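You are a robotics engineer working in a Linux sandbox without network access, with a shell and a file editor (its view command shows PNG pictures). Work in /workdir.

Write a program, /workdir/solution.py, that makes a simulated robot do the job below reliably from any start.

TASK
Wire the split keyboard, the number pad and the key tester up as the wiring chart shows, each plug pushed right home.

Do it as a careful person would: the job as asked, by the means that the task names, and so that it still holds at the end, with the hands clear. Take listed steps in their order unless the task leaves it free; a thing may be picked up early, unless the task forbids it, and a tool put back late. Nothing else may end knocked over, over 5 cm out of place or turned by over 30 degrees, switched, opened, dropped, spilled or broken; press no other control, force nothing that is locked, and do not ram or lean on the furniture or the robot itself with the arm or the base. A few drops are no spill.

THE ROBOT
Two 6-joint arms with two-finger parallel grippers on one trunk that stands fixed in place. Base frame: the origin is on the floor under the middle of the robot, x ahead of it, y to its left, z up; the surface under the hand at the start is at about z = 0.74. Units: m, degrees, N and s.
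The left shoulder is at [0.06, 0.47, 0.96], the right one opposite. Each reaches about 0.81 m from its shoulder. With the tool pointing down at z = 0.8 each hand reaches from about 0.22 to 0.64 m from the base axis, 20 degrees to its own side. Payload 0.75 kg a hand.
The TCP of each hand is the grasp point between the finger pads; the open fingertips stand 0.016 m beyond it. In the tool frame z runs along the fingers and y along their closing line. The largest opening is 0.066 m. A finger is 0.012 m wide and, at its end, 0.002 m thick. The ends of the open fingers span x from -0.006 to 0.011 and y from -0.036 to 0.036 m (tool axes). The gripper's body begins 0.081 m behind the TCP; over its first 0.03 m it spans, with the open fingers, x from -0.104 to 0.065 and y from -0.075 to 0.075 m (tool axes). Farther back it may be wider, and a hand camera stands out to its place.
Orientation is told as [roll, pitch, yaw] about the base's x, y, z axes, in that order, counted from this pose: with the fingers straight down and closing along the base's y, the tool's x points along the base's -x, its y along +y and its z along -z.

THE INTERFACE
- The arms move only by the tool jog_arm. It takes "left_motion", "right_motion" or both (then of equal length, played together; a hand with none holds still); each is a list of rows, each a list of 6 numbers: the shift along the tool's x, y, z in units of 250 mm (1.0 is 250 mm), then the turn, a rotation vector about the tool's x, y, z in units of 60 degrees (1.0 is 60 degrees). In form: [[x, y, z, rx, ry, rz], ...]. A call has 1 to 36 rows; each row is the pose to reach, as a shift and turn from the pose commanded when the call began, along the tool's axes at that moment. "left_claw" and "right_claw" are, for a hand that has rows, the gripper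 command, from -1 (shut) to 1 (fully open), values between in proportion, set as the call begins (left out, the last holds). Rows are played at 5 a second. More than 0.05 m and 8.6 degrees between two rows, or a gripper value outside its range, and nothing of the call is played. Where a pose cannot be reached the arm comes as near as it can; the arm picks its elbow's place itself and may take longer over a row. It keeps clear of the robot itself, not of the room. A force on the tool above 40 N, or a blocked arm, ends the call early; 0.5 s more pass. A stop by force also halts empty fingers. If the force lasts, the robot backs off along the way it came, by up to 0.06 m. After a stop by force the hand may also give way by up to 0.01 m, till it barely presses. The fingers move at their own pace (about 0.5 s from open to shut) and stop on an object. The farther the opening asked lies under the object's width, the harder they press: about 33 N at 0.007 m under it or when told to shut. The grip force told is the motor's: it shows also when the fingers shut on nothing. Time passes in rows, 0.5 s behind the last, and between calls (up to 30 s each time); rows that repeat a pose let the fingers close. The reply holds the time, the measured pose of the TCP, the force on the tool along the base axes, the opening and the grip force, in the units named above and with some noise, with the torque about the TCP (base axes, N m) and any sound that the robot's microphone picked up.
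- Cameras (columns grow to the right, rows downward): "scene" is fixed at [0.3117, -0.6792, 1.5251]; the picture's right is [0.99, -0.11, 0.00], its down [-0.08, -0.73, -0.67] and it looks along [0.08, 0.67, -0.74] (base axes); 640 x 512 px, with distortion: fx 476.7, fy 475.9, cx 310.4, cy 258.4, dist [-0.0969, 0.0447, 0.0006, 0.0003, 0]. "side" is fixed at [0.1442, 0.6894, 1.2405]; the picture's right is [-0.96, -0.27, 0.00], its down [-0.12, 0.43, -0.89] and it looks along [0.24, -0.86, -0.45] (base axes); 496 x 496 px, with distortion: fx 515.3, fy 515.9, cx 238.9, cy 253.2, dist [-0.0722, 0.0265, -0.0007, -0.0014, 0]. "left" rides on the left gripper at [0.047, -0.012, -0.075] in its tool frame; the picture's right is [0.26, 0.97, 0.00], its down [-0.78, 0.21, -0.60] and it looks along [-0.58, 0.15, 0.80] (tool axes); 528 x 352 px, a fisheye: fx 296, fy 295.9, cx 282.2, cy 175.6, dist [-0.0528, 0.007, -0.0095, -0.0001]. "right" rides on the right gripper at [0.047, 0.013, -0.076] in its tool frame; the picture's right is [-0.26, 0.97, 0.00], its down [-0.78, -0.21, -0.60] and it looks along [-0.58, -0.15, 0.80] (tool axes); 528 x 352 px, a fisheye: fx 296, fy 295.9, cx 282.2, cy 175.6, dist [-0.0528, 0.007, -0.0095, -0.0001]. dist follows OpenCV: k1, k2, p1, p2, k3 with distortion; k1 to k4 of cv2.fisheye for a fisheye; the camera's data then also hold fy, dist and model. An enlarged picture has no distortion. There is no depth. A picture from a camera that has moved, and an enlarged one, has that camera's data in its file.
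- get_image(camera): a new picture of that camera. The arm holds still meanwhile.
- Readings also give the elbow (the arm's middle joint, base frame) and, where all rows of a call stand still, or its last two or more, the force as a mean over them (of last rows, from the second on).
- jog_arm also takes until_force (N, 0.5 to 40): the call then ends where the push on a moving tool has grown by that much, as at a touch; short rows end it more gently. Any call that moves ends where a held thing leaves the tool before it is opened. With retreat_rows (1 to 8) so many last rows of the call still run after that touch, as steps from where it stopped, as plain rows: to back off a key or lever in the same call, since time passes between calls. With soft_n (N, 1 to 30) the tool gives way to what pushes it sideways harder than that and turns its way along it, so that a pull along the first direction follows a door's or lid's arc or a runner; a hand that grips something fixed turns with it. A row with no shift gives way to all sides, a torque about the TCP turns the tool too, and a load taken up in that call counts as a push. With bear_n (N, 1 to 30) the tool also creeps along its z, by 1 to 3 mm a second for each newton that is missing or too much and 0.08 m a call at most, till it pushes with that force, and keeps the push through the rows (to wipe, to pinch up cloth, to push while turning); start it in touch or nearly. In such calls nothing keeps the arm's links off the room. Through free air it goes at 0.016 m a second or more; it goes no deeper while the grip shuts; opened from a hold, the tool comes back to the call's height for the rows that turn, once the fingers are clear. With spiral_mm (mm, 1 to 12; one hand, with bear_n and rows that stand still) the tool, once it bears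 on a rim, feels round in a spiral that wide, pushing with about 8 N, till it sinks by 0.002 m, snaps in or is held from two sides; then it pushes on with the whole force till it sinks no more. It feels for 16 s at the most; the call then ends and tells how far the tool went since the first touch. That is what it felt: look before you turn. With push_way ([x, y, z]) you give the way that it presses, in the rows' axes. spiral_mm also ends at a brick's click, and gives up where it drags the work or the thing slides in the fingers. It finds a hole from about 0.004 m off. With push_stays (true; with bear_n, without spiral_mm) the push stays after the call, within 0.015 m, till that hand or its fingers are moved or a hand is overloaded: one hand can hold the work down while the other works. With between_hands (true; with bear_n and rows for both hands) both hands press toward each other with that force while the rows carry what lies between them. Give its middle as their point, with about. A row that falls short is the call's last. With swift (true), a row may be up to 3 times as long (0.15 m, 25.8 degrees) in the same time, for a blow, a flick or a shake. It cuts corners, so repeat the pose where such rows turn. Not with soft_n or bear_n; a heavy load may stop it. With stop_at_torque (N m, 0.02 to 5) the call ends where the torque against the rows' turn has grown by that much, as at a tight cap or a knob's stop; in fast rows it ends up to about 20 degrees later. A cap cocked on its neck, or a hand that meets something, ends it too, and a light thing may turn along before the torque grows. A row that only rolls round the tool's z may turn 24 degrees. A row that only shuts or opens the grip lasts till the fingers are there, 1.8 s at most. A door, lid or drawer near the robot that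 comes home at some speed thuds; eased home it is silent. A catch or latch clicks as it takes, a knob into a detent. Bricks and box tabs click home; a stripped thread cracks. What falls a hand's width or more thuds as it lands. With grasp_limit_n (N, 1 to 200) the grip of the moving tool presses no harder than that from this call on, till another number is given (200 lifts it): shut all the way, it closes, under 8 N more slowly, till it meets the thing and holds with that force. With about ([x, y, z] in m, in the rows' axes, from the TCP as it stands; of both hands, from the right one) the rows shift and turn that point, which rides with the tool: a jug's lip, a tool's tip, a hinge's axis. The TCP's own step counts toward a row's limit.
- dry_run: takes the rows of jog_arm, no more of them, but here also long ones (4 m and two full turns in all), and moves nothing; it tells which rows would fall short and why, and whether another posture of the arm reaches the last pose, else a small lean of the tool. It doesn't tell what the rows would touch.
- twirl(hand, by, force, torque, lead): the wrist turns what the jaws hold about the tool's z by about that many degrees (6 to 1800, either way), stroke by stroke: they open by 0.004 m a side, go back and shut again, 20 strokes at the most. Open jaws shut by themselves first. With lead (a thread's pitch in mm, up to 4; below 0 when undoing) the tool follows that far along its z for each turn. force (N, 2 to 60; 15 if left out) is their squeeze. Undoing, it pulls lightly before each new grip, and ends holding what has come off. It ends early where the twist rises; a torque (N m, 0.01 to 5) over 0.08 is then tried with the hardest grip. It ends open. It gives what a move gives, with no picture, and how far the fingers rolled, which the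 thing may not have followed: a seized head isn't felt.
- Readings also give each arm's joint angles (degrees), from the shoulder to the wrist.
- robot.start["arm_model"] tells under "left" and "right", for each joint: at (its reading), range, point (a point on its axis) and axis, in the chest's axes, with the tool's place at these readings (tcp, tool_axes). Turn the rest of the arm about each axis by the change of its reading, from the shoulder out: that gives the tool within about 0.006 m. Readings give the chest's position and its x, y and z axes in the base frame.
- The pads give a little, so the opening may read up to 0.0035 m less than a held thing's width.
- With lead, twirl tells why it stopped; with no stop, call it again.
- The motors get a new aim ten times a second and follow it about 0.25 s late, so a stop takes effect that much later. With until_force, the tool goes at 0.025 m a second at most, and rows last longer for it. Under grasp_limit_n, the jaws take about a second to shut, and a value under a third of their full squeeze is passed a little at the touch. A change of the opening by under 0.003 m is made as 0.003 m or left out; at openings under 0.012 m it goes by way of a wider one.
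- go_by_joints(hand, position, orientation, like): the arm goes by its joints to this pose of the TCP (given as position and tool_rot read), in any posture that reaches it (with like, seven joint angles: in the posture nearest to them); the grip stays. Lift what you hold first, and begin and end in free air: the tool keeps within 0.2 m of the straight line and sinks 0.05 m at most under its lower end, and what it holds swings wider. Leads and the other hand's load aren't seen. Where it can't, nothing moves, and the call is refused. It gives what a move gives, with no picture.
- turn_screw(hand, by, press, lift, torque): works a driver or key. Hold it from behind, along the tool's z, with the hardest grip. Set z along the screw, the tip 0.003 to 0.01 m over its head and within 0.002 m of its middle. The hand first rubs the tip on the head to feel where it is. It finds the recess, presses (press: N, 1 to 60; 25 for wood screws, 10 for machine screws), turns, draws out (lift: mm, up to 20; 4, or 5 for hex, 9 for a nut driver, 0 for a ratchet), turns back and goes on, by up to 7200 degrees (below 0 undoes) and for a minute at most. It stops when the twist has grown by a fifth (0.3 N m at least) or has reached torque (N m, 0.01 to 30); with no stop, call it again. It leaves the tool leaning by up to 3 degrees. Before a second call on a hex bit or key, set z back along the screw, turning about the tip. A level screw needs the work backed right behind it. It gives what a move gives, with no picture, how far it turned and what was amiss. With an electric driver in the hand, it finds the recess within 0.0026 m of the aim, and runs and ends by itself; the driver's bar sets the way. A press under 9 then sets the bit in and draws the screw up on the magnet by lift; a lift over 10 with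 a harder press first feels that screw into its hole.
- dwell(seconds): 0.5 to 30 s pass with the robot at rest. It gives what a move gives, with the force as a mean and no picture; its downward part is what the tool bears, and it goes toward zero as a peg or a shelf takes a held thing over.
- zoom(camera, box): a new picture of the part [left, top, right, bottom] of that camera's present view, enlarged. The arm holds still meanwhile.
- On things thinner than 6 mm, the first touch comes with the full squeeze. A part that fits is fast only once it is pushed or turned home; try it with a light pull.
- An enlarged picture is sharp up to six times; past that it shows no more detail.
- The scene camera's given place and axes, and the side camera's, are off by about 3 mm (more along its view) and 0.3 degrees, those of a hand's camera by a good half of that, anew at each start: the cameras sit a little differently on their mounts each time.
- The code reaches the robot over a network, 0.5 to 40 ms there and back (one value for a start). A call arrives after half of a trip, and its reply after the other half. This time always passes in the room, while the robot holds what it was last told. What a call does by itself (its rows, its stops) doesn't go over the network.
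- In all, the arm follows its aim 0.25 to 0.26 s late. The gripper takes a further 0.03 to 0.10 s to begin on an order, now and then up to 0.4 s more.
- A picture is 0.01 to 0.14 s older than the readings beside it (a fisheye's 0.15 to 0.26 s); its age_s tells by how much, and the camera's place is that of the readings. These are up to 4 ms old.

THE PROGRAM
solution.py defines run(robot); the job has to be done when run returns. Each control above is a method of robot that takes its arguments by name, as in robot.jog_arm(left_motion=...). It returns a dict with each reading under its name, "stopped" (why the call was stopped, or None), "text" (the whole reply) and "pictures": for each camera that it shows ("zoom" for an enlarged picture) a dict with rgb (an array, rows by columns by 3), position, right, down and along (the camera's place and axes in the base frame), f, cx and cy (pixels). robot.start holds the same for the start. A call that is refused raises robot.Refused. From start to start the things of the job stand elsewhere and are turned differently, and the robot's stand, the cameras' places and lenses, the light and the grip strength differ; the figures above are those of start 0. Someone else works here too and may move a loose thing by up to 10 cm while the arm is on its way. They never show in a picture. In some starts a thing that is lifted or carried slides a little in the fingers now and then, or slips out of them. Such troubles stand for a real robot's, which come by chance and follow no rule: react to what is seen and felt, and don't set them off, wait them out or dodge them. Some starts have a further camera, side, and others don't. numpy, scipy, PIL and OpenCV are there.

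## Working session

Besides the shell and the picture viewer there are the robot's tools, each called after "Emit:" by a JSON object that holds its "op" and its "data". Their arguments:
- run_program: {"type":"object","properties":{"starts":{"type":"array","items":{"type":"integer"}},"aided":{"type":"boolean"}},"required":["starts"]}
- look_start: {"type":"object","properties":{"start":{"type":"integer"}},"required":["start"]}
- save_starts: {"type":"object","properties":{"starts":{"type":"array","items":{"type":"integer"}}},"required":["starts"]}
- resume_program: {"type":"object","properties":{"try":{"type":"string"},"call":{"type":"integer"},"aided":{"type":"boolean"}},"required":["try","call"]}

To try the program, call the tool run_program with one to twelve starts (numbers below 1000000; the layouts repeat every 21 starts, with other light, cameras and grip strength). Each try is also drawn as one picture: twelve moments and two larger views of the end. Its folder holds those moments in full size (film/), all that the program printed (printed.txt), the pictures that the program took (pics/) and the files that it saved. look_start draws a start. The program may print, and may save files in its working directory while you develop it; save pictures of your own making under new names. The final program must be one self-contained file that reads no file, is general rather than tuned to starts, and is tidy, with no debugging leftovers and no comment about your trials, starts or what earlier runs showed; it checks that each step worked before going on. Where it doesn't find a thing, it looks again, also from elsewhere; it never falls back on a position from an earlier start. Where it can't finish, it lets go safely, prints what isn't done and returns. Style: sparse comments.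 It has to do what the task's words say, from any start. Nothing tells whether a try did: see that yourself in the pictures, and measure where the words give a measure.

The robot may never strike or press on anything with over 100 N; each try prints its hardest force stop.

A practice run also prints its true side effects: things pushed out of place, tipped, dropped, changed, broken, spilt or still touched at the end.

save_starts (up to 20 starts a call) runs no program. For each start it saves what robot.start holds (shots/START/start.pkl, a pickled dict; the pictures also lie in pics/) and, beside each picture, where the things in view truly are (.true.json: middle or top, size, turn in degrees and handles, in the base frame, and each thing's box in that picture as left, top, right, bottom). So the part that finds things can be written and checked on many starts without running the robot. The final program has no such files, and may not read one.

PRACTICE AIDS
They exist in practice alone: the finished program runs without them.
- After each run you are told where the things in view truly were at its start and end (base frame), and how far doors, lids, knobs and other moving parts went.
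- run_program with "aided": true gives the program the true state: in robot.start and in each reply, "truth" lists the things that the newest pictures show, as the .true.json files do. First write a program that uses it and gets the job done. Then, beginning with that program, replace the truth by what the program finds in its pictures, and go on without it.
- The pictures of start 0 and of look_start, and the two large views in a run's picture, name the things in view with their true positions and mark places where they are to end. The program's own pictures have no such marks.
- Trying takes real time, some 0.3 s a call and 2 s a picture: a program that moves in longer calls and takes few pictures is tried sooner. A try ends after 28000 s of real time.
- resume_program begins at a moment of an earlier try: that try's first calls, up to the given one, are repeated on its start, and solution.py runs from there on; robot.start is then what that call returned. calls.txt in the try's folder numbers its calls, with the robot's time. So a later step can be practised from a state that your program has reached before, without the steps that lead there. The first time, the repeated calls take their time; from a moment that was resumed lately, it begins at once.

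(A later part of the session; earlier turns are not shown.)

```bash
cd /workdir; sed -n '/^class Wiring/,$p' solution.py | tail -n +331
```

```text
            leeway = spread(6, [5, 5, 12])
            near = self.refind(arm, plug, 24, leeway) or self.refind(arm, plug, 40, leeway)
            if not near:
                raise self.fumble(plug, 'does not show from near by')
            if (np.abs(gap(before, level(plug.pose))) < spread(8, 6)).all():
                break
        if plug.finder:
            weight, limit = (0.7, 0.02) if plug.finder.high_error.any() else (1, 0.035)
            plug.finder.high_error[:2] += weight * np.clip(plug.middle() - expected, -limit, limit)[:2]
        return far, near

    def gauge(self, arm):
        """Looks at one plug from near by, which tells how this hand errs from high up."""
        plugs = [plug for plug in self.loose if plug.finder is arm and self.grasp_cost(arm, plug.pose, plug.kind, -16) < 3]
        if plugs:
            plug = max(plugs, key=lambda plug: plug.quality - 2 * abs(plug.lane - 0.17 * arm.sign))
            self.hover(arm, plug, grasp_of(plug.kind, -16))

    def close_on(self, arm, start, goal, opening):
        """Lowers the fingers at start, slides them over the table to goal and shuts them; gives the width held."""
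        start, goal = (T @ shift(y=-arm.finger_offset) for T in (start, goal))
        if not (arm.step(shift(z=0.024) @ start, claw=opening) and arm.anchored):
            raise Setback('the hand did not get over the plug')
        for up in (0.014, 0.006):
            arm.nudge(PAD, carry(start, PAD) + up * UP, learn=up > 0.01)
        way = carry(goal, PAD) - carry(start, PAD)
        for part in np.linspace(0, 1, 2 + int(norm(way) / 0.012)) if norm(way) > MM else ():
            arm.nudge(PAD, carry(start, PAD) + part * way + 1.5 * MM * UP, learn=False)
        arm.nudge(PAD, carry(goal, PAD), learn=False)
        miss = carry(arm.pose(), PAD) - carry(goal, PAD)
        if miss[2] > 1.2 * MM:
            if arm.value('contact_force')[2] < 4:
                arm.nudge(PAD, carry(goal, PAD) - 0.7 * min(miss[2], 0.004) * UP, learn=False)
            arm.step(arm.pose(), force=NO_FORCE, rest=1)
        arm.grip(0)
        return arm.value('width') + PAD_GIVE

    def grasp(self, arm, plug, pitch, flipped=False):
        """Closes the fingers on a plug. Tells whether they hold it by its sides, and whether a cable lies across it."""
        width = BODIES[plug.kind][1] * MM
        opening = width + arm.spare_width
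        strands = find_strands(plug, self.hover(arm, plug, grasp_of(plug.kind, pitch, flipped)))
        roll = angles(plug.pose)[0]
        clearance = -1.0 if abs(roll) > 15 else 4.3 if self.fumbles[plug.sort] % 2 else 1.2
        grasp = grasp_of(plug.kind, pitch, flipped, clearance * MM)
        offset, caught = landing(grasp, opening, strands)
        if caught > 200 and self.fumbles[plug.sort] in (0, 1, 4, 5):
            self.fumbles[plug.sort] |= 1
            raise self.fumble(plug, 'lies under a cable')
        goal = stance(plug) @ grasp
        floor = carry(plug.pose, body_points(plug.kind))[:, 2].min() + (clearance - 0.5) * MM
        goal = goal @ shift(z=min(0, carry(goal, hand_points(opening))[:, 2].min() - floor))
        start = shift(*level(plug.pose)[:3, 0] * offset) @ goal
        held = self.close_on(arm, goal if self.obstructed(start, opening) else start, goal, opening)
        square = -1.0 < (held - width) / MM < 0.6
        if not square and (abs(roll) < 15 or not 0.007 < held < width + 0.003):
            self.let_go(arm)
            raise self.fumble(plug, 'was not gripped cleanly')
        plug.in_hand = inv(arm.pose()) @ stance(plug)
        plug.in_hand[1, 3] = arm.finger_offset
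        if not square:
            # Held on edge: it is to be let go a little above the table, rolled back or, the next time, rolled on.
            self.on_edge[plug.sort] += 1
            plug.in_hand = plug.in_hand @ inv(frame(euler(38 * np.sign(roll) * (-1)**self.on_edge[plug.sort]), 0.012 * UP))
        across = (np.abs(strands - [-0.004, 0, 0.008]) < [0.02, 0.003, 0.006]).all(1).sum()
        return square, offset < -MM or across > 20

    def lift(self, arm, plug, back):
        """Draws what is held back along the table and raises it."""
        start = shift(*back + 0.004 * UP) @ arm.pose()
        arm.step(shift(-0.008, 0, max(0.016, CARRY_HEIGHT - 0.004 - plug.pose[2, 3])) @ start,
                 [start] if norm(back) else [], force=NO_FORCE, pace=0.015)
        if not arm.anchored:
            arm.anchor(shift(z=0.02) @ arm.reading())

    def pick(self, arm, plug, socket, pitch, flipped=False):
        square, from_under = self.grasp(arm, plug, pitch, flipped)
        self.held, self.fumbles[plug.sort], self.misses = (arm, plug, socket), 0, []
        self.lift(arm, plug, level(plug.pose)[:3, 0] * -0.04 * from_under)
        return square

    def crowding(self, place, colour):
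        """How much cable lies about a place; that of the given colour counts less."""
        return sum((0.3 if other == colour else 1) * np.exp(-(((marks - place[:2]) / [0.035, 0.028])**2).sum(1)).sum()
                   for other, marks in self.clutter) / 12

    def before_row(self, place, margin=0.0):
        """Whether a place lies on the table in front of the devices."""
        left, right = self.sockets[0].pose[1, 3] + 0.02, self.sockets[-1].pose[1, 3] - 0.1
        return place[0] > 0.22 - margin and right - margin < place[1] < left + margin

    def has_slack(self, socket, place, run):
        """Whether the cord, at this run from the socket's plug, can be at a place without pulling at its other end."""
        twin = self.twin(socket)
        return twin.state == EMPTY or norm(carry(twin.pose, [-0.04, 0, 0]) - place) < LENGTHS[socket.colour] - run - 0.05

    def pulls(self, floor, plug, socket):
        """Ways to pull a plug away by its cord, as (cost, frame on the cord, shift), the best first."""
        start, pulls = plug.middle(), []
        runs, twin = floor.runs_from(plug.colour, start), self.twin(socket)
        root = carry(twin.pose, [-0.04, 0, 0])
        tether = floor.runs_from(plug.colour, root) + (twin.state == EMPTY)
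        for crowd, T in floor.pinches(plug.colour, (runs > 0.04) & (runs < 0.2)):
            run, leash = floor.at(runs, T[:3, 3]), floor.at(tether, T[:3, 3])
            for length, yaw in product((0.05, 0.08, 0.11), range(70, 291, 22)):
                way = length * euler(yaw=yaw)[:, 0]
                end = T[:3, 3] + way
                slack = self.has_slack(socket, end, run) and norm(end - root) < leash
                if slack and norm(start - end) > run + 0.03 and self.before_row(end):
                    rest = end + run * unit(start - end)
                    cost = (crowd / 6 + 12 * run + 8 * length + self.crowding(rest, plug.colour)
                            + 80 * max(0, rest[0] + 0.07 - socket.pose[0, 3]) + 8 * abs(rest[1] - socket.pose[1, 3]))
                    pulls.append((cost, T, way))
        return sorted(pulls, key=lambda pull: pull[0])

    def pinch_at(self, arm, T):
        """What it costs to take a cord at T, and the tool's pose for it."""
        turns = [tool_axes(pitch, heading(T) + yaw) for pitch, yaw in product((0, -12, -24), (0, 180))]
        tools = [frame(R, T[:3, 3] - R @ [2.5 * MM, 0, 16 * MM] - MM * UP) for R in turns]
        costs = [self.hold_cost(arm, tool, 0.02) + k / 10 for k, tool in enumerate(tools)]
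        return min(costs), tools[np.argmin(costs)]

    def plan_pull(self, arm, plug, socket):
        start = plug.middle()
        for aside in np.roll([0, -0.06, 0.06], socket.tries):
            view = self.overview(arm, [0.33, start[1] + aside, TABLE + 0.22], box_points(shift(*start), -200, 20, 140, 0))
            floor = Floor(view, start[:2] - [0.24, 0.2], start[:2] + [0.04, 0.2], TABLE + 3 * MM)
            for _, T, way in self.pulls(floor, plug, socket)[:90:3]:
                strain, tool = self.pinch_at(arm, T)
                if strain + arm.strain(shift(*way) @ tool) < 8:
                    return tool, way
        raise Setback(f'the {plug.colour} cord cannot be taken')

    def pinch(self, arm, tool):
        """Shuts the fingers ever lower, as a cord may lie well above the table; tells whether they hold just that."""
        for up in (0.016, 0.008, 0):
            held = self.close_on(arm, shift(z=up) @ tool, shift(z=up) @ tool, 0.02)
            if held > 0.002:
                return held < 0.006
        return False

    def drag(self, plug, socket):
        """Pulls a plug out of a tight place by its cord."""
        arm = self.arms[int(plug.middle()[1] + 0.03 * (-1)**socket.tries < 0)]
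        self.fumbles[plug.sort] += 1
        self.misses.append((plug.colour, plug.middle()))
        tool, way = self.plan_pull(arm, plug, socket)
        for back in (0.08, 0.045):
            place = carry(tool, [0, 0, 0.016])
            self.travel(arm, tool @ shift(z=-back))
            floor = Floor(self.look(arm, box_points(shift(*place), -45, 45, 45, 0)), place[:2] - 0.06, place[:2] + 0.06,
                          TABLE + 3 * MM)
            pinches = list(floor.pinches(plug.colour, norm(floor.points - place[:2], axis=-1) < 0.03))
            if not pinches:
                raise Setback(f'the {plug.colour} cord is not where it was')
            _, tool = self.pinch_at(arm, min(pinches, key=lambda pinch: pinch[0] + norm(pinch[1][:3, 3] - place) / MM)[1])
        if not self.pinch(arm, tool):
            self.let_go(arm)
            raise Setback(f'the {plug.colour} cord was not gripped cleanly')
        start = shift(z=0.012) @ arm.pose()
        arm.step(shift(*way - 0.006 * UP) @ start, [start, shift(*way) @ start], force=NO_FORCE, pace=0.008)
        # The cord may have bowed up over the hand, so that goes back the way it came before it rises.
        self.let_go(arm, 0.02)
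        arm.step(shift(*-0.7 * way + 0.02 * UP) @ arm.pose(), force=NO_FORCE, rest=0, pace=0.015)
        self.fumbles[plug.sort] = self.fumbles[plug.sort] // 4 * 4 + 4

    def sight(self, arm, plug, socket=None, search=7):
        """Measures the plug in the fingers, and the socket through the gap between them."""
        if arm.value('width') < 0.005:
            self.let_go(arm)
            raise Setback(f'the {plug.colour} plug slipped out')
        H = plug.in_hand
        points = box_points(arm.pose() @ H, -34, PINS[plug.kind][0], 8, 5)
        view = self.look(arm, np.vstack([points, box_points(socket.pose, 0, 0, 8, 9)]) if socket else points)
        yaw = 180 * (H[0, 0] > 0)
        flat = frame(FINGERS_DOWN @ euler(0, np.degrees(np.arctan2(H[2, 0], abs(H[0, 0]))), yaw), H[:3, 3])
        pivot = shift(*carry(inv(flat), PAD))
        starts = [view.tool @ flat @ pivot @ frame(euler(0, tilt), np.array([x, y, z]) * MM) @ inv(pivot)
                  for y in (0, 3.5, -3.5) for x, z, tilt in SLIPS]
        P, share = best_fit(view, starts, plug.sort, spread(3, [1, 8, 1]), 2.5)
        if share < 0.4:
            raise Setback(f'the {plug.colour} plug does not sit in the fingers')
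        plug.in_hand = H = inv(view.tool) @ P
        arm.finger_offset, arm.spare_width = float(np.clip(H[1, 3], -0.005, 0.005)), 0.009
        if not socket:
            return False
        hide_fingers(view, arm.value('width'), arm.finger_offset, 0.4 * MM)
        view.hide(view.pixels(body_points(plug.kind), P), 0.5 * view.scale(P))
        if socket.tries < 4 and -9 < self.tip(arm, plug, socket)[0] / MM < -2 and snagged(view, P, plug.kind):
            raise Setback(f'a cord hangs on the {plug.colour} plug')
        view.hide(view.pixels(pin_points(plug.kind), P), 0.5 * view.scale(P))
        for score, S in search_face(view, socket.pose, [socket.kind], search, search, (0,), 0.2)[:2]:
            S, share = fit_socket(view, S, socket.kind, spread(2.5, [0.5, 0.3, 1.5]), 1.0)
            if share > 0.7 and score > 0.6:
                socket.pose = S
                return True
        return False

    def put_down(self, wish=None):
        """Lays the held plug on the table, where it can be taken up again, and lets go."""
        arm, plug, socket = self.held
        plug.pose = arm.pose() @ plug.in_hand
        spot = self.free_spot(arm, plug, socket, wish)
        if spot is None:
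            spot = shift(0, 0, TABLE + 0.006 - plug.pose[2, 3]) @ shift(-0.03) @ plug.pose
        tool = spot @ inv(plug.in_hand)
        arm.step(shift(z=0.003) @ tool, [shift(-0.012, 0, 0.01) @ arm.pose(), shift(z=CARRY_HEIGHT - spot[2, 3]) @ tool],
                 force=NO_FORCE, pace=0.02)
        plug.pose = spot
        self.let_go(arm)

    def let_go(self, arm, height=0.035):
        arm.grip(min(arm.value('width') + 0.011, WIDE_OPEN))
        self.held = None
        arm.step(shift(-0.003, 0, height) @ arm.pose(), force=NO_FORCE, rest=0, pace=0.015)

    # Plugging in

    def tip(self, arm, plug, socket):
        """The pin's tip in the socket's frame."""
        return carry(inv(socket.pose) @ arm.pose() @ plug.in_hand, [socket.pin, 0, 0])

    def tool_for(self, plug, socket, depth):
        return socket.pose @ shift(depth - socket.pin) @ inv(plug.in_hand)

    def check_hold(self, arm, plug, socket):
        tool = self.tool_for(plug, socket, socket.pin)
        x, _, z = carry(inv(socket.face()) @ tool, hand_points(arm.value('width'))).T
        overlap = SOCKET_HEIGHTS[plug.kind] + BODIES[plug.kind][2] / 2 * MM - z.min()
        meets = (x > -0.001) & (z < (DEVICES[socket.device][1] + 10) * MM)
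        if arm.strain(tool, 0.5) == np.inf or z.min() < 0.002 or meets.any() or overlap < (2.5 - 0.5 * socket.tries) * MM:
            raise Setback(f'the {plug.colour} plug sits badly in the fingers')

    def line_up(self, arm, plug, socket):
        """Brings the pin up to the hole, once the socket has shown past the plug."""
        seen = self.sight(arm, plug, socket, 10)
        for depth in (-0.013, -0.03, -0.02, -0.013):
            self.check_hold(arm, plug, socket)
            arm.step(self.tool_for(plug, socket, depth))
            seen = self.sight(arm, plug, socket, 7 if seen else 14) or seen
            if seen and depth == -0.013:
                break
        if not seen and socket.tries < 2:
            raise Setback(f'{socket.name} does not show past the plug')
        arm.step(self.tool_for(plug, socket, -0.009))
        for depth in (-6.5, -4.5, -3.5, -3, -2.5):
            arm.nudge(carry(plug.in_hand, [socket.pin, 0, 0]), carry(socket.pose, [depth * MM, 0, 0]), learn=depth < -4)
            if depth in (-6.5, -3.5):
                self.sight(arm, plug, socket, 3)
            tip = self.tip(arm, plug, socket)
            if depth > -5 and np.abs(tip[1:]).max() < 0.8 * MM:
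                break
        arm.nudge(carry(plug.in_hand, [socket.pin, 0, 0]), carry(socket.pose, [1.0 * MM, 0, 0]), learn=False)

    def snapped(self):
        return self.rig.snaps > self.snaps

    def enter(self, arm, plug, socket):
        """Steers the pin over the plate under a light push till it sinks in; gives that push, or None."""
        push, aside, depth = 0.0, np.zeros(2), -np.inf
        for _ in range(14):
            if self.snapped():
                break
            self.sight(arm, plug)
            reached = self.tip(arm, plug, socket)[0]
            if push > 4 and reached < min(-0.7, depth + 0.3) * MM:
                # The pin bears on the plate, so that is nearer along the line of sight than it looked.
                ray = (socket.pose - arm.pose() @ arm.camera)[:3, 3]
                socket.pose = shift(*ray * reached / (ray @ socket.pose[:3, 0])) @ socket.pose
                push = 3.0
            depth, *miss = self.tip(arm, plug, socket) / MM
            off = np.abs(miss)
            if push > 11 or (depth > 1.0 and off.max() < 3):
                return push
            if off.max() > 5:
                break
            aside = np.where(off > 0.5, aside * (aside * miss < 0) - np.clip(0.5 * np.array(miss), -1, 1), aside / 2)
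            aside = np.clip(aside, [-6, -4], [6, 4])
            push = 3.0 if push < 3 or off.max() > 1.9 else push + (3.0 if off.max() < 1.2 else 1.2)
            arm.step(self.tool_for(plug, socket, (depth + 1.5) * MM), force=socket.pose[:3, :3] @ np.r_[push, aside])
        return push if self.snapped() else None

    def press(self, arm, plug, socket, push):
        """Pushes straight in, ever harder, till the plug snaps, and then once more."""
        stops = 0
        for force in [force for force in (7, 11, 15, 18, 21, 24, 27, 30) if force > push]:
            depth, snapped = self.tip(arm, plug, socket)[0], self.snapped()
            if depth > socket.pin + 3 * MM or (force > 18 and depth < 0.5 * MM and not snapped):
                break
            push = min(push + 3, 30) if snapped else force
            goal = self.tool_for(plug, socket, depth + (0.7 if snapped else 1.5) * MM)
            stops += not arm.step(goal, force=push * socket.pose[:3, 0])
            if snapped or stops == 2:
                break
        snapped = self.snapped()
        arm.step(arm.pose(), force=NO_FORCE, rest=1)
        if not snapped:
            self.sight(arm, plug, socket, 4)
        socket.shortfall = 0.0 if snapped else max(0.0, socket.pin - self.tip(arm, plug, socket)[0])
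        socket.state = HOME if snapped else STARTED if socket.shortfall < socket.pin - 2 * MM else EMPTY

    def insert(self, arm, plug, socket):
        self.sight(arm, plug)
        self.check_hold(arm, plug, socket)
        before = self.tool_for(plug, socket, -0.022)
        above = shift(-0.008, 0, CARRY_HEIGHT - TABLE - SOCKET_HEIGHTS[socket.kind]) @ before
        if not arm.step(before, [above], pace=0.025):
            raise Setback('the hand was stopped on its way')
        self.snaps = self.rig.snaps
        for _ in range(4):
            self.line_up(arm, plug, socket)
            push = self.enter(arm, plug, socket)
            if push is not None:
                self.press(arm, plug, socket, push)
            if socket.state != EMPTY:
                return self.let_go(arm)
            arm.step(shift(*socket.pose[:3, 0] * -0.016) @ arm.pose(), force=NO_FORCE)
        raise Setback(f'the plug did not go into {socket.name}')

    def push_again(self, socket):
        """Takes hold of a plug that stands out of its socket and pushes it home."""
        socket.pushes += 1
        _, arm, pitch = min(self.ways(socket), key=lambda way: way[0])
        plug = Plug(*socket.sort, socket.pose @ shift(-socket.shortfall), 3)
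        try:
            grasp = grasp_of(plug.kind, pitch)
            self.hover(arm, plug, grasp)
            goal = stance(plug) @ grasp
            self.close_on(arm, goal, goal, BODIES[plug.kind][1] * MM + 0.009)
            plug.in_hand = inv(arm.pose()) @ stance(plug)
            self.sight(arm, plug)
            socket.pose[:3, 3] = carry(arm.pose() @ plug.in_hand, [socket.shortfall, 0, 0])
            self.snaps = self.rig.snaps
            if socket.pushes == 3 and socket.shortfall > 1.5 * MM:
                self.take_out(arm, plug, socket)
            else:
                self.press(arm, plug, socket, 0)
        finally:
            self.let_go(arm)
            self.examine(socket)

    def take_out(self, arm, plug, socket):
        """Draws a plug that will not go home out of its socket, to begin anew."""
        arm.step(self.tool_for(plug, socket, -0.02), force=-4 * socket.pose[:3, 0], pace=0.004)
        socket.state, self.held = EMPTY, (arm, plug, socket)
        self.put_down()

    # Planning

    def hold_cost(self, arm, tool, opening):
        return np.inf if self.obstructed(tool, opening) else arm.strain(tool) + 0.3 * arm.strain(shift(z=0.04) @ tool)

    def grasp_cost(self, arm, pose, kind, pitch, flipped=False):
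        return self.hold_cost(arm, level(pose) @ grasp_of(kind, pitch, flipped), BODIES[kind][1] * MM + 0.009)

    def ways(self, socket):
        """The arms and pitches that can push a plug into this socket, as (cost, arm, pitch)."""
        liked, ways = -16 + (0, -6, 5)[socket.tries % 3], []
        for arm, pitch in product(self.arms, PITCHES):
            strain, steeper = (arm.strain(socket.pose @ grasp_of(socket.kind, pitch + more), 0.5) for more in (0, 2.5))
            cost = strain + 5 * (steeper == np.inf) + ((pitch - liked) / 14)**2 + max(0, -32 - pitch) / 3
            if cost < np.inf:
                ways.append((cost, arm, pitch))
        if not ways:
            raise Setback(f'{socket.name} is out of reach')
        least = min(way[0] for way in ways)
        return [(cost - least, arm, pitch) for cost, arm, pitch in ways]

    def best_way(self, pose, socket, ways):
        return min(((cost + self.grasp_cost(arm, pose, socket.kind, pitch), arm, pitch) for cost, arm, pitch in ways),
                   key=lambda way: way[0])

    def free_spot(self, arm, plug, socket, wish):
        """A clear place to lay a held plug down, from which it can be plugged in; in the lane of wish, if there is one."""
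        front = min(other.pose[0, 3] for other in self.sockets)
        ways, here, facing, spots = self.ways(socket), plug.middle(), heading(plug.pose), []
        yaws = (0, -40, 40) if abs(facing) < 90 else np.sign(facing) * np.array([0, 40, 80, 120])
        lanes = here[1] + np.arange(-0.2, 0.201, 0.02) if wish is None else [wish[1]]
        for back, lane, yaw in product((0.045, 0.07, 0.095, 0.12), lanes, yaws):
            middle = np.array([front - back - 0.013, lane, TABLE + BODIES[plug.kind][2] / 2 * MM])
            spot = frame(euler(yaw=yaw), middle) @ shift(0.013)
            detour = 5 * norm(middle - here) if wish is None else 40 * abs(middle[0] - wish[0])
            cost = (detour + 12 * abs(middle[1] - socket.pose[1, 3]) + abs(yaw) / 20
                    + min(self.crowding(middle, plug.colour), 6)
                    + 4 * any(blocks(spot, other) for other in self.having(EMPTY)))
            if self.before_row(middle) and self.has_slack(socket, carry(spot, [-0.04, 0, 0]), 0.027):
                spots.append((cost, spot))
        best = (np.inf, None)
        for cost, spot in sorted(spots, key=lambda item: item[0]):
            if cost < best[0]:
                cost += self.hold_cost(arm, spot @ inv(plug.in_hand), BODIES[plug.kind][1] * MM + 0.011)
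            if cost < best[0]:
                cost += 2 * np.mean([min(self.best_way(spot @ frame(euler(yaw=swing)), socket, ways)[0], 8)
                                     for swing in (0, -25, 25)])
                best = min(best, (cost, spot), key=lambda item: item[0])
        return best[1]

    def shift_plug(self, plug, socket, aside):
        """Moves a plug to a better place on the table; by the shift aside, where that is given."""
        holds = [(self.grasp_cost(arm, plug.pose, plug.kind, pitch, flipped) + ((pitch + 16) / 16)**2 + 3 * flipped,
                  k, pitch, flipped) for k, arm in enumerate(self.arms) for pitch in PITCHES for flipped in (False, True)]
        if min(holds)[0] == np.inf or self.fumbles[plug.sort] % 4 == 2:
            return self.drag(plug, socket)
        _, k, pitch, flipped = min(holds)
        self.pick(self.arms[k], plug, socket, pitch, flipped)
        self.put_down(None if aside is None else plug.middle() + aside)

    def twin(self, socket):
        return next(other for other in self.sockets if other.colour == socket.colour and other is not socket)

    def jobs(self):
        """The empty sockets, each with its loose plug."""
        jobs = []
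        for socket in self.having(EMPTY):
            mates = [plug for plug in self.loose if plug.sort == socket.sort and all(plug is not job[1] for job in jobs)]
            side = (socket.pose - self.twin(socket).pose)[1, 3]
            if mates:
                jobs.append((socket, max(mates, key=lambda plug: plug.middle()[1] * side)))
        if not jobs:
            raise Setback('no loose plug was found')
        return jobs

    def uppers(self, pair):
        """The upper one of two cables at each crossing seen, the foremost first."""
        return tuple(upper for _, upper, lower in sorted(self.crossings, reverse=True) if {upper, lower} == pair)

    def twist_of(self, order, pair):
        """How two cables are twisted: as their crossings show, or else as they were laid."""
        lanes, laid = order.lanes(order.start), self.twists[pair]
        if order.rank(lanes, pair) % 2 == 0:
            seen = self.uppers(pair)
            return laid if len(laid) == len(set(laid)) == 2 else seen[:1] + seen[-1:]
        ends = [k for colour in pair for k in order.ends[colour]]
        if not self.uppers(pair) and len(laid) % 2 == 0 and any(order.start[k] for k in ends):
            y = np.median([lanes[k] for k in ends])
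            view = self.overview(self.arms[int(y < 0)], [0.31, y, TABLE + 0.22],
                                 box_points(shift(0.3, y, TABLE), -120, 120, 110, 0), 20)
            self.crossings += Floor(view, (0.16, y - 0.15), (0.46, y + 0.15), TABLE + 4 * MM).crossings()
        return self.uppers(pair)[:1] or (laid if len(laid) % 2 else (None,))

    def next_move(self, jobs):
        order = Order(self.sockets, jobs)
        twists = {pair: self.twist_of(order, pair) for pair in self.twists}
        *move, self.twists = order.best(twists)[0]
        return move

    def plug_next(self):
        self.sweep()
        if not self.gauged:
            self.gauged = True
            for arm in self.arms:
                self.attempt(self.gauge, arm)
            self.sweep()
        jobs = self.jobs()
        socket, plug, aside = self.next_move(jobs)
        cost, arm, pitch = self.best_way(plug.pose, socket, self.ways(socket))
        blockers = [job for job in jobs if job[1] is not plug and blocks(job[1].pose, socket)]
        socket.tries += 1
        if aside is not None or blockers or cost > 6 + socket.tries or self.fumbles[plug.sort] % 4 == 2:
            socket.detours += aside is not None
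            its_socket, in_the_way = blockers[0] if blockers and aside is None else (socket, plug)
            self.shift_plug(in_the_way, its_socket, aside)
            socket.tries -= 1
            return
        self.locate(arm, socket, pitch)
        if socket.device in self.squared:
            if not self.pick(arm, plug, socket, pitch):
                return self.put_down()
            self.insert(arm, plug, socket)
            self.loose.remove(plug)
            self.examine(socket)

    def advance(self):
        """Does the next step; True once every plug has been seen home."""
        if not self.sockets[0].colour:
            self.study_chart()
        if not self.surveyed:
            self.survey()
        for device in DEVICES:
            empty = [socket for socket in self.having(EMPTY) if socket.device == device]
            if empty and device not in self.squared:
                self.square(min(empty, key=lambda socket: abs(socket.offset)))
        started = [socket for socket in self.having(STARTED) if socket.pushes < 5]
        if self.rig.pops > self.pops or not (started or self.having(EMPTY)):
            for socket in self.having(STARTED, HOME):
                if self.examine(socket) is None:
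                    socket.state = STARTED
            self.pops = self.rig.pops
            return not self.having(EMPTY) and all(socket.pushes >= 5 for socket in self.having(STARTED))
        if started:
            self.push_again(started[0])
        else:
            self.plug_next()
        return False

    def attempt(self, step, *arguments):
        """What a step gives, or None where it went wrong."""
        try:
            return step(*arguments)
        except (Setback, self.rig.robot.Refused, ValueError, cv2.error) as trouble:
            self.trouble = trouble
            return None

    def free_hand(self):
        if self.held:
            self.attempt(self.put_down)
        if self.held:
            self.attempt(self.let_go, self.held[0])

    def run(self):
        for self.rounds in range(48):
            done = self.attempt(self.advance)
            self.free_hand()
            if done:
                break
        for arm in self.arms:
            self.attempt(self.park, arm)


def run(robot):
    wiring = Wiring(robot)
    wiring.run()
    undone = wiring.having(EMPTY, STARTED)
    for socket in undone:
        print(f'Not done: no plug is home in {socket.name}.')
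    if undone and wiring.trouble:
        print(f'Last trouble: {wiring.trouble}.')
```

Emit:
{"op": "run_program", "data": {"starts": [4001,4002,4003,4004,4005,4006,4007,4008,4009,4010,4011,4012]}}

```text
start 4001: the program ran to its end; ended at 753 s after 607 calls; force stops 0; side effects: none; picture: runs/044_start4001/film.png
truly, at the start (base frame, m): red cable middle [0.311, 0.266, 0.743]; red plug middle [0.409, 0.309, 0.745], turned -94.0 degrees; red plug middle [0.401, 0.209, 0.745], turned -94.0 degrees; yellow cable middle [0.31, 0.151, 0.744]; yellow plug middle [0.415, 0.169, 0.744], turned -112.0 degrees; yellow plug middle [0.381, 0.07, 0.744], turned -108.0 degrees; blue cable middle [0.265, 0.011, 0.742]; blue plug middle [0.363, 0.12, 0.744], turned -83.0 degrees; blue plug middle [0.377, -0.072, 0.744], turned -85.0 degrees; green cable middle [0.332, -0.282, 0.743]; green plug middle [0.427, -0.229, 0.745], turned -88.0 degrees; green plug middle [0.43, -0.329, 0.745], turned -88.0 degrees; key tester middle [0.539, 0.187, 0.767], turned -87.0 degrees; main keyboard half middle [0.548, -0.103, 0.761], turned -90.0 degrees; power pack middle [0.533, 0.305, 0.773], turned -85.0 degrees; number pad middle [0.547, 0.056, 0.761], turned -88.0 degrees
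truly, at the end (base frame, m): red cable middle [0.393, 0.267, 0.753]; red plug middle [0.486, 0.304, 0.768], turned -90.0 degrees; red plug middle [0.486, 0.229, 0.767], turned -90.0 degrees; yellow cable middle [0.392, 0.1, 0.752]; yellow plug middle [0.486, 0.146, 0.768], turned -90.0 degrees; yellow plug middle [0.485, 0.058, 0.755], turned -90.0 degrees; blue cable middle [0.39, 0.06, 0.749]; blue plug middle [0.486, 0.188, 0.768], turned -90.0 degrees; blue plug middle [0.485, -0.068, 0.755], turned -90.0 degrees; green cable middle [0.392, -0.19, 0.747]; green plug middle [0.488, -0.143, 0.755], turned -90.0 degrees; green plug middle [0.488, -0.239, 0.755], turned -90.0 degrees; power pack middle [0.549, 0.304, 0.773], turned -90.0 degrees; second keyboard half middle [0.549, -0.279, 0.761], turned -90.0 degrees; key tester middle [0.549, 0.187, 0.767], turned -90.0 degrees; main keyboard half middle [0.549, -0.103, 0.761], turned -90.0 degrees

start 4002: the program ran to its end; ended at 675 s after 555 calls; force stops 0; side effects: none; picture: runs/044_start4002/film.png
truly, at the start (base frame, m): red cable middle [0.325, 0.189, 0.744]; red plug middle [0.425, 0.225, 0.745], turned -97.0 degrees; red plug middle [0.412, 0.126, 0.745], turned -98.0 degrees; yellow cable middle [0.345, 0.147, 0.743]; yellow plug middle [0.445, 0.186, 0.744], turned -97.0 degrees; yellow plug middle [0.43, 0.087, 0.744], turned -97.0 degrees; blue cable middle [0.255, -0.1, 0.742]; blue plug middle [0.314, 0.029, 0.744], turned -66.0 degrees; blue plug middle [0.389, -0.144, 0.744], turned -66.0 degrees; green cable middle [0.281, -0.338, 0.743]; green plug middle [0.332, -0.242, 0.745], turned -56.0 degrees; green plug middle [0.388, -0.325, 0.745], turned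 -56.0 degrees; main keyboard half middle [0.531, -0.093, 0.761], turned -86.0 degrees; key tester middle [0.535, 0.182, 0.767], turned -92.0 degrees; number pad middle [0.528, 0.049, 0.761], turned -92.0 degrees; power pack middle [0.535, 0.302, 0.773], turned -93.0 degrees
truly, at the end (base frame, m): red cable middle [0.393, 0.262, 0.755]; red plug middle [0.486, 0.3, 0.768], turned -90.0 degrees; red plug middle [0.486, 0.223, 0.768], turned -90.0 degrees; yellow cable middle [0.393, 0.097, 0.751]; yellow plug middle [0.486, 0.139, 0.768], turned -90.0 degrees; yellow plug middle [0.485, 0.049, 0.755], turned -90.0 degrees; blue cable middle [0.386, 0.061, 0.751]; blue plug middle [0.486, 0.181, 0.768], turned -90.0 degrees; blue plug middle [0.484, -0.058, 0.755], turned -90.0 degrees; green cable middle [0.392, -0.176, 0.747]; green plug middle [0.488, -0.133, 0.755], turned -90.0 degrees; green plug middle [0.488, -0.22, 0.755], turned -91.0 degrees; power pack middle [0.549, 0.3, 0.773], turned -90.0 degrees; second keyboard half middle [0.549, -0.261, 0.761], turned -90.0 degrees; key tester middle [0.549, 0.181, 0.767], turned -90.0 degrees; main keyboard half middle [0.549, -0.093, 0.761], turned -90.0 degrees

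start 4003: the program ran to its end; ended at 809 s after 629 calls; force stops 0; side effects: none; picture: runs/044_start4003/film.png
truly, at the start (base frame, m): red cable middle [0.313, 0.247, 0.742]; red plug middle [0.41, 0.29, 0.745], turned -94.0 degrees; red plug middle [0.403, 0.19, 0.745], turned -94.0 degrees; yellow cable middle [0.37, 0.181, 0.744]; yellow plug middle [0.474, 0.205, 0.744], turned -105.0 degrees; yellow plug middle [0.446, 0.109, 0.744], turned -105.0 degrees; blue cable middle [0.347, -0.065, 0.743]; blue plug middle [0.413, 0.066, 0.744], turned -66.0 degrees; blue plug middle [0.474, -0.112, 0.744], turned -67.0 degrees; green cable middle [0.323, -0.149, 0.743]; green plug middle [0.432, -0.176, 0.745], turned -128.0 degrees; green plug middle [0.366, -0.242, 0.745], turned -126.0 degrees; key tester middle [0.581, 0.217, 0.767], turned -95.0 degrees; power pack middle [0.576, 0.338, 0.773], turned -84.0 degrees; main keyboard half middle [0.582, -0.048, 0.761], turned -86.0 degrees; number pad middle [0.598, 0.086, 0.761], turned -90.0 degrees
truly, at the end (base frame, m): red cable middle [0.442, 0.296, 0.755]; red plug middle [0.536, 0.336, 0.768], turned -90.0 degrees; red plug middle [0.536, 0.256, 0.768], turned -90.0 degrees; yellow cable middle [0.443, 0.127, 0.752]; yellow plug middle [0.536, 0.172, 0.768], turned -90.0 degrees; yellow plug middle [0.535, 0.086, 0.755], turned -90.0 degrees; blue cable middle [0.432, 0.106, 0.749]; blue plug middle [0.536, 0.214, 0.768], turned -90.0 degrees; blue plug middle [0.535, -0.012, 0.755], turned -91.0 degrees; green cable middle [0.442, -0.126, 0.747]; green plug middle [0.538, -0.087, 0.755], turned -90.0 degrees; green plug middle [0.538, -0.168, 0.755], turned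 -90.0 degrees; power pack middle [0.599, 0.336, 0.773], turned -90.0 degrees; key tester middle [0.599, 0.214, 0.767], turned -90.0 degrees; second keyboard half middle [0.599, -0.208, 0.761], turned -90.0 degrees

start 4004: the program ran to its end; ended at 823 s after 653 calls; force stops 0; side effects: none; picture: runs/044_start4004/film.png
truly, at the start (base frame, m): red cable middle [0.343, 0.296, 0.743]; red plug middle [0.428, 0.361, 0.745], turned -81.0 degrees; red plug middle [0.445, 0.262, 0.745], turned -81.0 degrees; yellow cable middle [0.387, 0.165, 0.743]; yellow plug middle [0.483, 0.21, 0.744], turned -92.0 degrees; yellow plug middle [0.478, 0.111, 0.744], turned -92.0 degrees; blue cable middle [0.36, 0.076, 0.743]; blue plug middle [0.477, 0.158, 0.744], turned -96.0 degrees; blue plug middle [0.454, -0.03, 0.744], turned -96.0 degrees; green cable middle [0.353, -0.184, 0.743]; green plug middle [0.41, -0.091, 0.745], turned -59.0 degrees; green plug middle [0.461, -0.176, 0.745], turned -59.0 degrees; power pack middle [0.591, 0.356, 0.773], turned -83.0 degrees; key tester middle [0.589, 0.232, 0.767], turned -85.0 degrees; main keyboard half middle [0.571, -0.045, 0.761], turned -86.0 degrees; number pad middle [0.573, 0.097, 0.761], turned -89.0 degrees
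truly, at the end (base frame, m): red cable middle [0.442, 0.316, 0.755]; red plug middle [0.536, 0.359, 0.768], turned -89.0 degrees; red plug middle [0.536, 0.276, 0.768], turned -90.0 degrees; yellow cable middle [0.443, 0.139, 0.751]; yellow plug middle [0.536, 0.192, 0.768], turned -90.0 degrees; yellow plug middle [0.534, 0.097, 0.755], turned -90.0 degrees; blue cable middle [0.435, 0.116, 0.75]; blue plug middle [0.536, 0.234, 0.768], turned -90.0 degrees; blue plug middle [0.535, -0.011, 0.755], turned -90.0 degrees; green cable middle [0.442, -0.127, 0.747]; green plug middle [0.538, -0.086, 0.755], turned -90.0 degrees; green plug middle [0.539, -0.166, 0.755], turned -90.0 degrees; power pack middle [0.599, 0.359, 0.773], turned -90.0 degrees; key tester middle [0.599, 0.234, 0.767], turned -90.0 degrees; second keyboard half middle [0.599, -0.206, 0.761], turned -90.0 degrees

start 4005: the program ran to its end; ended at 822 s after 639 calls; force stops 0; side effects: none; picture: runs/044_start4005/film.png
truly, at the start (base frame, m): red cable middle [0.365, 0.399, 0.743]; red plug middle [0.465, 0.437, 0.745], turned -97.0 degrees; red plug middle [0.453, 0.338, 0.745], turned -97.0 degrees; yellow cable middle [0.391, 0.268, 0.743]; yellow plug middle [0.497, 0.269, 0.744], turned -118.0 degrees; yellow plug middle [0.45, 0.18, 0.744], turned -118.0 degrees; blue cable middle [0.366, 0.005, 0.743]; blue plug middle [0.461, 0.11, 0.744], turned -84.0 degrees; blue plug middle [0.48, -0.078, 0.744], turned -84.0 degrees; green cable middle [0.348, -0.035, 0.743]; green plug middle [0.456, -0.025, 0.745], turned -112.0 degrees; green plug middle [0.419, -0.118, 0.745], turned -112.0 degrees; main keyboard half middle [0.57, -0.005, 0.761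], turned -89.0 degrees; power pack middle [0.589, 0.393, 0.773], turned -93.0 degrees; number pad middle [0.578, 0.131, 0.761], turned -104.0 degrees; second keyboard half middle [0.58, -0.174, 0.761], turned -91.0 degrees
truly, at the end (base frame, m): red cable middle [0.443, 0.35, 0.754]; red plug middle [0.536, 0.392, 0.768], turned -90.0 degrees; red plug middle [0.536, 0.309, 0.768], turned -90.0 degrees; yellow cable middle [0.444, 0.171, 0.751]; yellow plug middle [0.536, 0.225, 0.768], turned -90.0 degrees; yellow plug middle [0.535, 0.123, 0.755], turned -90.0 degrees; blue cable middle [0.434, 0.152, 0.75]; blue plug middle [0.536, 0.267, 0.768], turned -90.0 degrees; blue plug middle [0.535, 0.029, 0.755], turned -90.0 degrees; green cable middle [0.442, -0.09, 0.747]; green plug middle [0.538, -0.046, 0.755], turned -90.0 degrees; green plug middle [0.538, -0.136, 0.755], turned -90.0 degrees; power pack middle [0.599, 0.392, 0.773], turned -90.0 degrees; key tester middle [0.599, 0.267, 0.767], turned -90.0 degrees; second keyboard half middle [0.599, -0.177, 0.761], turned -90.0 degrees; number pad middle [0.599, 0.123, 0.761], turned -90.0 degrees

start 4006: the program ran to its end; ended at 771 s after 609 calls; force stops 0; side effects: none; picture: runs/044_start4006/film.png
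truly, at the start (base frame, m): red cable middle [0.332, 0.163, 0.743]; red plug middle [0.44, 0.165, 0.745], turned -118.0 degrees; red plug middle [0.383, 0.062, 0.745], turned -126.0 degrees; yellow cable middle [0.311, 0.066, 0.744]; yellow plug middle [0.399, 0.136, 0.744], turned -79.0 degrees; yellow plug middle [0.407, 0.021, 0.744], turned -84.0 degrees; blue cable middle [0.319, -0.109, 0.743]; blue plug middle [0.44, -0.036, 0.744], turned -101.0 degrees; blue plug middle [0.404, -0.221, 0.744], turned -101.0 degrees; green cable middle [0.341, -0.224, 0.743]; green plug middle [0.443, -0.186, 0.745], turned -97.0 degrees; green plug middle [0.431, -0.285, 0.745], turned -97.0 degrees; key tester middle [0.542, 0.126, 0.767], turned -84.0 degrees; power pack middle [0.54, 0.254, 0.773], turned -90.0 degrees; number pad middle [0.548, -0.014, 0.761], turned -90.0 degrees; main keyboard half middle [0.543, -0.147, 0.761], turned -85.0 degrees
truly, at the end (base frame, m): red cable middle [0.393, 0.213, 0.754]; red plug middle [0.486, 0.253, 0.768], turned -90.0 degrees; red plug middle [0.486, 0.172, 0.768], turned -90.0 degrees; yellow cable middle [0.395, 0.045, 0.751]; yellow plug middle [0.486, 0.088, 0.768], turned -90.0 degrees; yellow plug middle [0.485, -0.014, 0.755], turned -90.0 degrees; blue cable middle [0.385, 0.014, 0.749]; blue plug middle [0.486, 0.13, 0.768], turned -90.0 degrees; blue plug middle [0.485, -0.109, 0.755], turned -90.0 degrees; green cable middle [0.392, -0.227, 0.747]; green plug middle [0.489, -0.184, 0.755], turned -90.0 degrees; green plug middle [0.489, -0.271, 0.755], turned -90.0 degrees; second keyboard half middle [0.549, -0.311, 0.761], turned -90.0 degrees; power pack middle [0.549, 0.253, 0.773], turned -90.0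 degrees; main keyboard half middle [0.549, -0.144, 0.761], turned -90.0 degrees; key tester middle [0.549, 0.13, 0.767], turned -90.0 degrees

start 4007: the program ran to its end; ended at 692 s after 566 calls; force stops 0; side effects: none; picture: runs/044_start4007/film.png
truly, at the start (base frame, m): red cable middle [0.267, 0.127, 0.744]; red plug middle [0.367, 0.166, 0.745], turned -92.0 degrees; red plug middle [0.356, 0.077, 0.746], turned -90.0 degrees; yellow cable middle [0.337, 0.088, 0.743]; yellow plug middle [0.429, 0.142, 0.744], turned -87.0 degrees; yellow plug middle [0.433, 0.042, 0.744], turned -88.0 degrees; blue cable middle [0.3, -0.132, 0.742]; blue plug middle [0.415, -0.049, 0.744], turned -96.0 degrees; blue plug middle [0.395, -0.237, 0.744], turned -96.0 degrees; green cable middle [0.297, -0.337, 0.743]; green plug middle [0.389, -0.279, 0.745], turned -85.0 degrees; green plug middle [0.397, -0.379, 0.745], turned -85.0 degrees; main keyboard half middle [0.539, -0.146, 0.761], turned -85.0 degrees; power pack middle [0.522, 0.241, 0.773], turned -93.0 degrees; key tester middle [0.537, 0.121, 0.767], turned -93.0 degrees; number pad middle [0.548, -0.014, 0.761], turned -90.0 degrees
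truly, at the end (base frame, m): red cable middle [0.393, 0.202, 0.754]; red plug middle [0.486, 0.24, 0.768], turned -90.0 degrees; red plug middle [0.486, 0.163, 0.768], turned -90.0 degrees; yellow cable middle [0.393, 0.036, 0.751]; yellow plug middle [0.486, 0.079, 0.768], turned -90.0 degrees; yellow plug middle [0.485, -0.014, 0.755], turned -90.0 degrees; blue cable middle [0.385, 0.007, 0.751]; blue plug middle [0.486, 0.121, 0.768], turned -90.0 degrees; blue plug middle [0.485, -0.108, 0.755], turned -90.0 degrees; green cable middle [0.392, -0.232, 0.748]; green plug middle [0.488, -0.183, 0.755], turned -90.0 degrees; green plug middle [0.488, -0.282, 0.755], turned -90.0 degrees; second keyboard half middle [0.549, -0.322, 0.761], turned -90.0 degrees; power pack middle [0.549, 0.24, 0.773], turned -90.0 degrees; main keyboard half middle [0.549, -0.143, 0.761], turned -90.0 degrees; key tester middle [0.549, 0.121, 0.767], turned -90.0 degrees

start 4008: the program ran to its end; ended at 678 s after 551 calls; force stops 0; side effects: none; picture: runs/044_start4008/film.png
truly, at the start (base frame, m): red cable middle [0.274, 0.155, 0.744]; red plug middle [0.385, 0.159, 0.745], turned -114.0 degrees; red plug middle [0.329, 0.062, 0.746], turned -122.0 degrees; yellow cable middle [0.318, 0.066, 0.743]; yellow plug middle [0.41, 0.12, 0.744], turned -88.0 degrees; yellow plug middle [0.412, 0.02, 0.744], turned -88.0 degrees; blue cable middle [0.293, -0.129, 0.742]; blue plug middle [0.397, -0.033, 0.744], turned -89.0 degrees; blue plug middle [0.399, -0.222, 0.744], turned -89.0 degrees; green cable middle [0.333, -0.338, 0.743]; green plug middle [0.425, -0.281, 0.745], turned -86.0 degrees; green plug middle [0.433, -0.381, 0.745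], turned -86.0 degrees; key tester middle [0.531, 0.129, 0.767], turned -87.0 degrees; main keyboard half middle [0.548, -0.153, 0.761], turned -90.0 degrees; number pad middle [0.544, -0.017, 0.761], turned -84.0 degrees; second keyboard half middle [0.534, -0.309, 0.761], turned -86.0 degrees
truly, at the end (base frame, m): red cable middle [0.392, 0.212, 0.754]; red plug middle [0.486, 0.25, 0.768], turned -90.0 degrees; red plug middle [0.486, 0.173, 0.768], turned -90.0 degrees; yellow cable middle [0.393, 0.041, 0.751]; yellow plug middle [0.486, 0.089, 0.768], turned -90.0 degrees; yellow plug middle [0.484, -0.014, 0.755], turned -90.0 degrees; blue cable middle [0.389, 0.005, 0.751]; blue plug middle [0.486, 0.131, 0.768], turned -90.0 degrees; blue plug middle [0.485, -0.119, 0.755], turned -90.0 degrees; green cable middle [0.392, -0.229, 0.747]; green plug middle [0.488, -0.193, 0.755], turned -90.0 degrees; green plug middle [0.488, -0.268, 0.755], turned -90.0 degrees; second keyboard half middle [0.549, -0.308, 0.761], turned -90.0 degrees; power pack middle [0.549, 0.25, 0.773], turned -90.0 degrees; main keyboard half middle [0.549, -0.153, 0.761], turned -90.0 degrees; key tester middle [0.549, 0.131, 0.767], turned -90.0 degrees

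start 4009: the program ran to its end; ended at 714 s after 585 calls; force stops 0; side effects: none; picture: runs/044_start4009/film.png
truly, at the start (base frame, m): red cable middle [0.342, 0.18, 0.743]; red plug middle [0.416, 0.257, 0.745], turned -71.0 degrees; red plug middle [0.448, 0.163, 0.745], turned -72.0 degrees; yellow cable middle [0.288, 0.195, 0.744]; yellow plug middle [0.395, 0.214, 0.745], turned -106.0 degrees; yellow plug middle [0.36, 0.119, 0.745], turned -107.0 degrees; blue cable middle [0.318, -0.007, 0.742]; blue plug middle [0.425, 0.086, 0.744], turned -91.0 degrees; blue plug middle [0.421, -0.103, 0.744], turned -91.0 degrees; green cable middle [0.32, -0.217, 0.743]; green plug middle [0.409, -0.155, 0.745], turned -83.0 degrees; green plug middle [0.422, -0.254, 0.745], turned -82.0 degrees; main keyboard half middle [0.523, -0.163, 0.761], turned -94.0 degrees; number pad middle [0.536, -0.025, 0.761], turned -85.0 degrees; key tester middle [0.545, 0.12, 0.767], turned -89.0 degrees; power pack middle [0.548, 0.25, 0.773], turned -90.0 degrees
truly, at the end (base frame, m): red cable middle [0.393, 0.206, 0.755]; red plug middle [0.486, 0.25, 0.768], turned -90.0 degrees; red plug middle [0.486, 0.162, 0.768], turned -90.0 degrees; yellow cable middle [0.393, 0.027, 0.752]; yellow plug middle [0.486, 0.079, 0.768], turned -90.0 degrees; yellow plug middle [0.485, -0.023, 0.755], turned -90.0 degrees; blue cable middle [0.389, -0.005, 0.749]; blue plug middle [0.486, 0.121, 0.768], turned -90.0 degrees; blue plug middle [0.485, -0.129, 0.755], turned -90.0 degrees; green cable middle [0.392, -0.239, 0.747]; green plug middle [0.488, -0.203, 0.755], turned -90.0 degrees; green plug middle [0.489, -0.272, 0.755], turned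 -90.0 degrees; second keyboard half middle [0.549, -0.312, 0.761], turned -90.0 degrees; power pack middle [0.549, 0.25, 0.773], turned -90.0 degrees; main keyboard half middle [0.549, -0.164, 0.761], turned -90.0 degrees; key tester middle [0.549, 0.121, 0.767], turned -90.0 degrees

start 4010: the program ran to its end; ended at 793 s after 604 calls; force stops 0; side effects: none; picture: runs/044_start4010/film.png
truly, at the start (base frame, m): red cable middle [0.341, 0.084, 0.744]; red plug middle [0.416, 0.158, 0.745], turned -73.0 degrees; red plug middle [0.446, 0.063, 0.745], turned -74.0 degrees; yellow cable middle [0.382, 0.061, 0.743]; yellow plug middle [0.475, 0.113, 0.744], turned -88.0 degrees; yellow plug middle [0.475, 0.014, 0.744], turned -90.0 degrees; blue cable middle [0.395, -0.179, 0.742]; blue plug middle [0.5, -0.084, 0.744], turned -90.0 degrees; blue plug middle [0.5, -0.273, 0.744], turned -89.0 degrees; green cable middle [0.335, -0.167, 0.744]; green plug middle [0.444, -0.157, 0.745], turned -113.0 degrees; green plug middle [0.405, -0.25, 0.745], turned -112.0 degrees; key tester middle [0.577, 0.119, 0.767], turned -91.0 degrees; number pad middle [0.575, -0.013, 0.761], turned -91.0 degrees; power pack middle [0.59, 0.245, 0.773], turned -93.0 degrees
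truly, at the end (base frame, m): red cable middle [0.443, 0.202, 0.754]; red plug middle [0.536, 0.244, 0.768], turned -90.0 degrees; red plug middle [0.536, 0.16, 0.768], turned -90.0 degrees; yellow cable middle [0.443, 0.035, 0.751]; yellow plug middle [0.536, 0.077, 0.768], turned -90.0 degrees; yellow plug middle [0.535, -0.013, 0.755], turned -90.0 degrees; blue cable middle [0.436, 0.0, 0.751]; blue plug middle [0.536, 0.119, 0.768], turned -90.0 degrees; blue plug middle [0.535, -0.118, 0.755], turned -90.0 degrees; green cable middle [0.442, -0.236, 0.747]; green plug middle [0.538, -0.193, 0.755], turned -90.0 degrees; green plug middle [0.538, -0.278, 0.755], turned -90.0 degrees; second keyboard half middle [0.599, -0.318, 0.761], turned -90.0 degrees; power pack middle [0.599, 0.244, 0.773], turned -90.0 degrees; main keyboard half middle [0.599, -0.153, 0.761], turned -90.0 degrees; key tester middle [0.599, 0.118, 0.767], turned -90.0 degrees

start 4011: the program ran to its end; ended at 740 s after 592 calls; force stops 0; side effects: none; picture: runs/044_start4011/film.png
truly, at the start (base frame, m): red cable middle [0.319, 0.101, 0.743]; red plug middle [0.41, 0.156, 0.745], turned -87.0 degrees; red plug middle [0.416, 0.056, 0.745], turned -87.0 degrees; yellow cable middle [0.321, 0.167, 0.744]; yellow plug middle [0.424, 0.196, 0.744], turned -102.0 degrees; yellow plug middle [0.402, 0.099, 0.744], turned -102.0 degrees; blue cable middle [0.277, -0.125, 0.742]; blue plug middle [0.374, -0.021, 0.744], turned -85.0 degrees; blue plug middle [0.391, -0.21, 0.744], turned -84.0 degrees; green cable middle [0.319, -0.365, 0.743]; green plug middle [0.396, -0.289, 0.745], turned -73.0 degrees; green plug middle [0.426, -0.384, 0.745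], turned -73.0 degrees; power pack middle [0.538, 0.249, 0.773], turned -89.0 degrees; key tester middle [0.538, 0.128, 0.767], turned -93.0 degrees; main keyboard half middle [0.535, -0.157, 0.761], turned -93.0 degrees; second keyboard half middle [0.53, -0.317, 0.761], turned -90.0 degrees
truly, at the end (base frame, m): red cable middle [0.392, 0.21, 0.754]; red plug middle [0.486, 0.249, 0.768], turned -90.0 degrees; red plug middle [0.486, 0.169, 0.768], turned -90.0 degrees; yellow cable middle [0.393, 0.037, 0.751]; yellow plug middle [0.486, 0.086, 0.768], turned -90.0 degrees; yellow plug middle [0.485, -0.015, 0.755], turned -90.0 degrees; blue cable middle [0.388, 0.002, 0.751]; blue plug middle [0.486, 0.128, 0.768], turned -90.0 degrees; blue plug middle [0.484, -0.124, 0.755], turned -90.0 degrees; green cable middle [0.392, -0.237, 0.747]; green plug middle [0.488, -0.198, 0.755], turned -90.0 degrees; green plug middle [0.488, -0.277, 0.755], turned -90.0 degrees; second keyboard half middle [0.549, -0.317, 0.761], turned -90.0 degrees; power pack middle [0.549, 0.249, 0.773], turned -90.0 degrees; main keyboard half middle [0.549, -0.158, 0.761], turned -90.0 degrees; key tester middle [0.549, 0.128, 0.767], turned -90.0 degrees

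start 4012: the program ran to its end; ended at 692 s after 568 calls; force stops 0; side effects: none; picture: runs/044_start4012/film.png
truly, at the start (base frame, m): red cable middle [0.317, 0.312, 0.744]; red plug middle [0.391, 0.384, 0.745], turned -73.0 degrees; red plug middle [0.423, 0.296, 0.745], turned -72.0 degrees; yellow cable middle [0.333, 0.3, 0.743]; yellow plug middle [0.432, 0.341, 0.744], turned -96.0 degrees; yellow plug middle [0.42, 0.241, 0.744], turned -94.0 degrees; blue cable middle [0.301, 0.138, 0.742]; blue plug middle [0.441, 0.163, 0.744], turned -121.0 degrees; blue plug middle [0.341, 0.002, 0.744], turned -121.0 degrees; green cable middle [0.279, -0.249, 0.743]; green plug middle [0.365, -0.182, 0.745], turned -80.0 degrees; green plug middle [0.383, -0.28, 0.745], turned -80.0 degrees; main keyboard half middle [0.536, -0.056, 0.761], turned -90.0 degrees; number pad middle [0.537, 0.079, 0.761], turned -87.0 degrees; second keyboard half middle [0.548, -0.213, 0.761], turned -90.0 degrees; key tester middle [0.538, 0.223, 0.767], turned -91.0 degrees
truly, at the end (base frame, m): red cable middle [0.393, 0.305, 0.754]; red plug middle [0.486, 0.346, 0.768], turned -90.0 degrees; red plug middle [0.486, 0.265, 0.768], turned -90.0 degrees; yellow cable middle [0.393, 0.13, 0.752]; yellow plug middle [0.486, 0.181, 0.768], turned -90.0 degrees; yellow plug middle [0.485, 0.08, 0.755], turned -90.0 degrees; blue cable middle [0.388, 0.1, 0.749]; blue plug middle [0.486, 0.223, 0.768], turned -90.0 degrees; blue plug middle [0.485, -0.022, 0.755], turned -90.0 degrees; green cable middle [0.392, -0.134, 0.747]; green plug middle [0.488, -0.097, 0.755], turned -90.0 degrees; green plug middle [0.488, -0.173, 0.755], turned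 -90.0 degrees; power pack middle [0.549, 0.346, 0.773], turned -90.0 degrees; key tester middle [0.549, 0.223, 0.767], turned -90.0 degrees; second keyboard half middle [0.549, -0.213, 0.761], turned -90.0 degrees; number pad middle [0.549, 0.08, 0.761], turned -90.0 degrees
```

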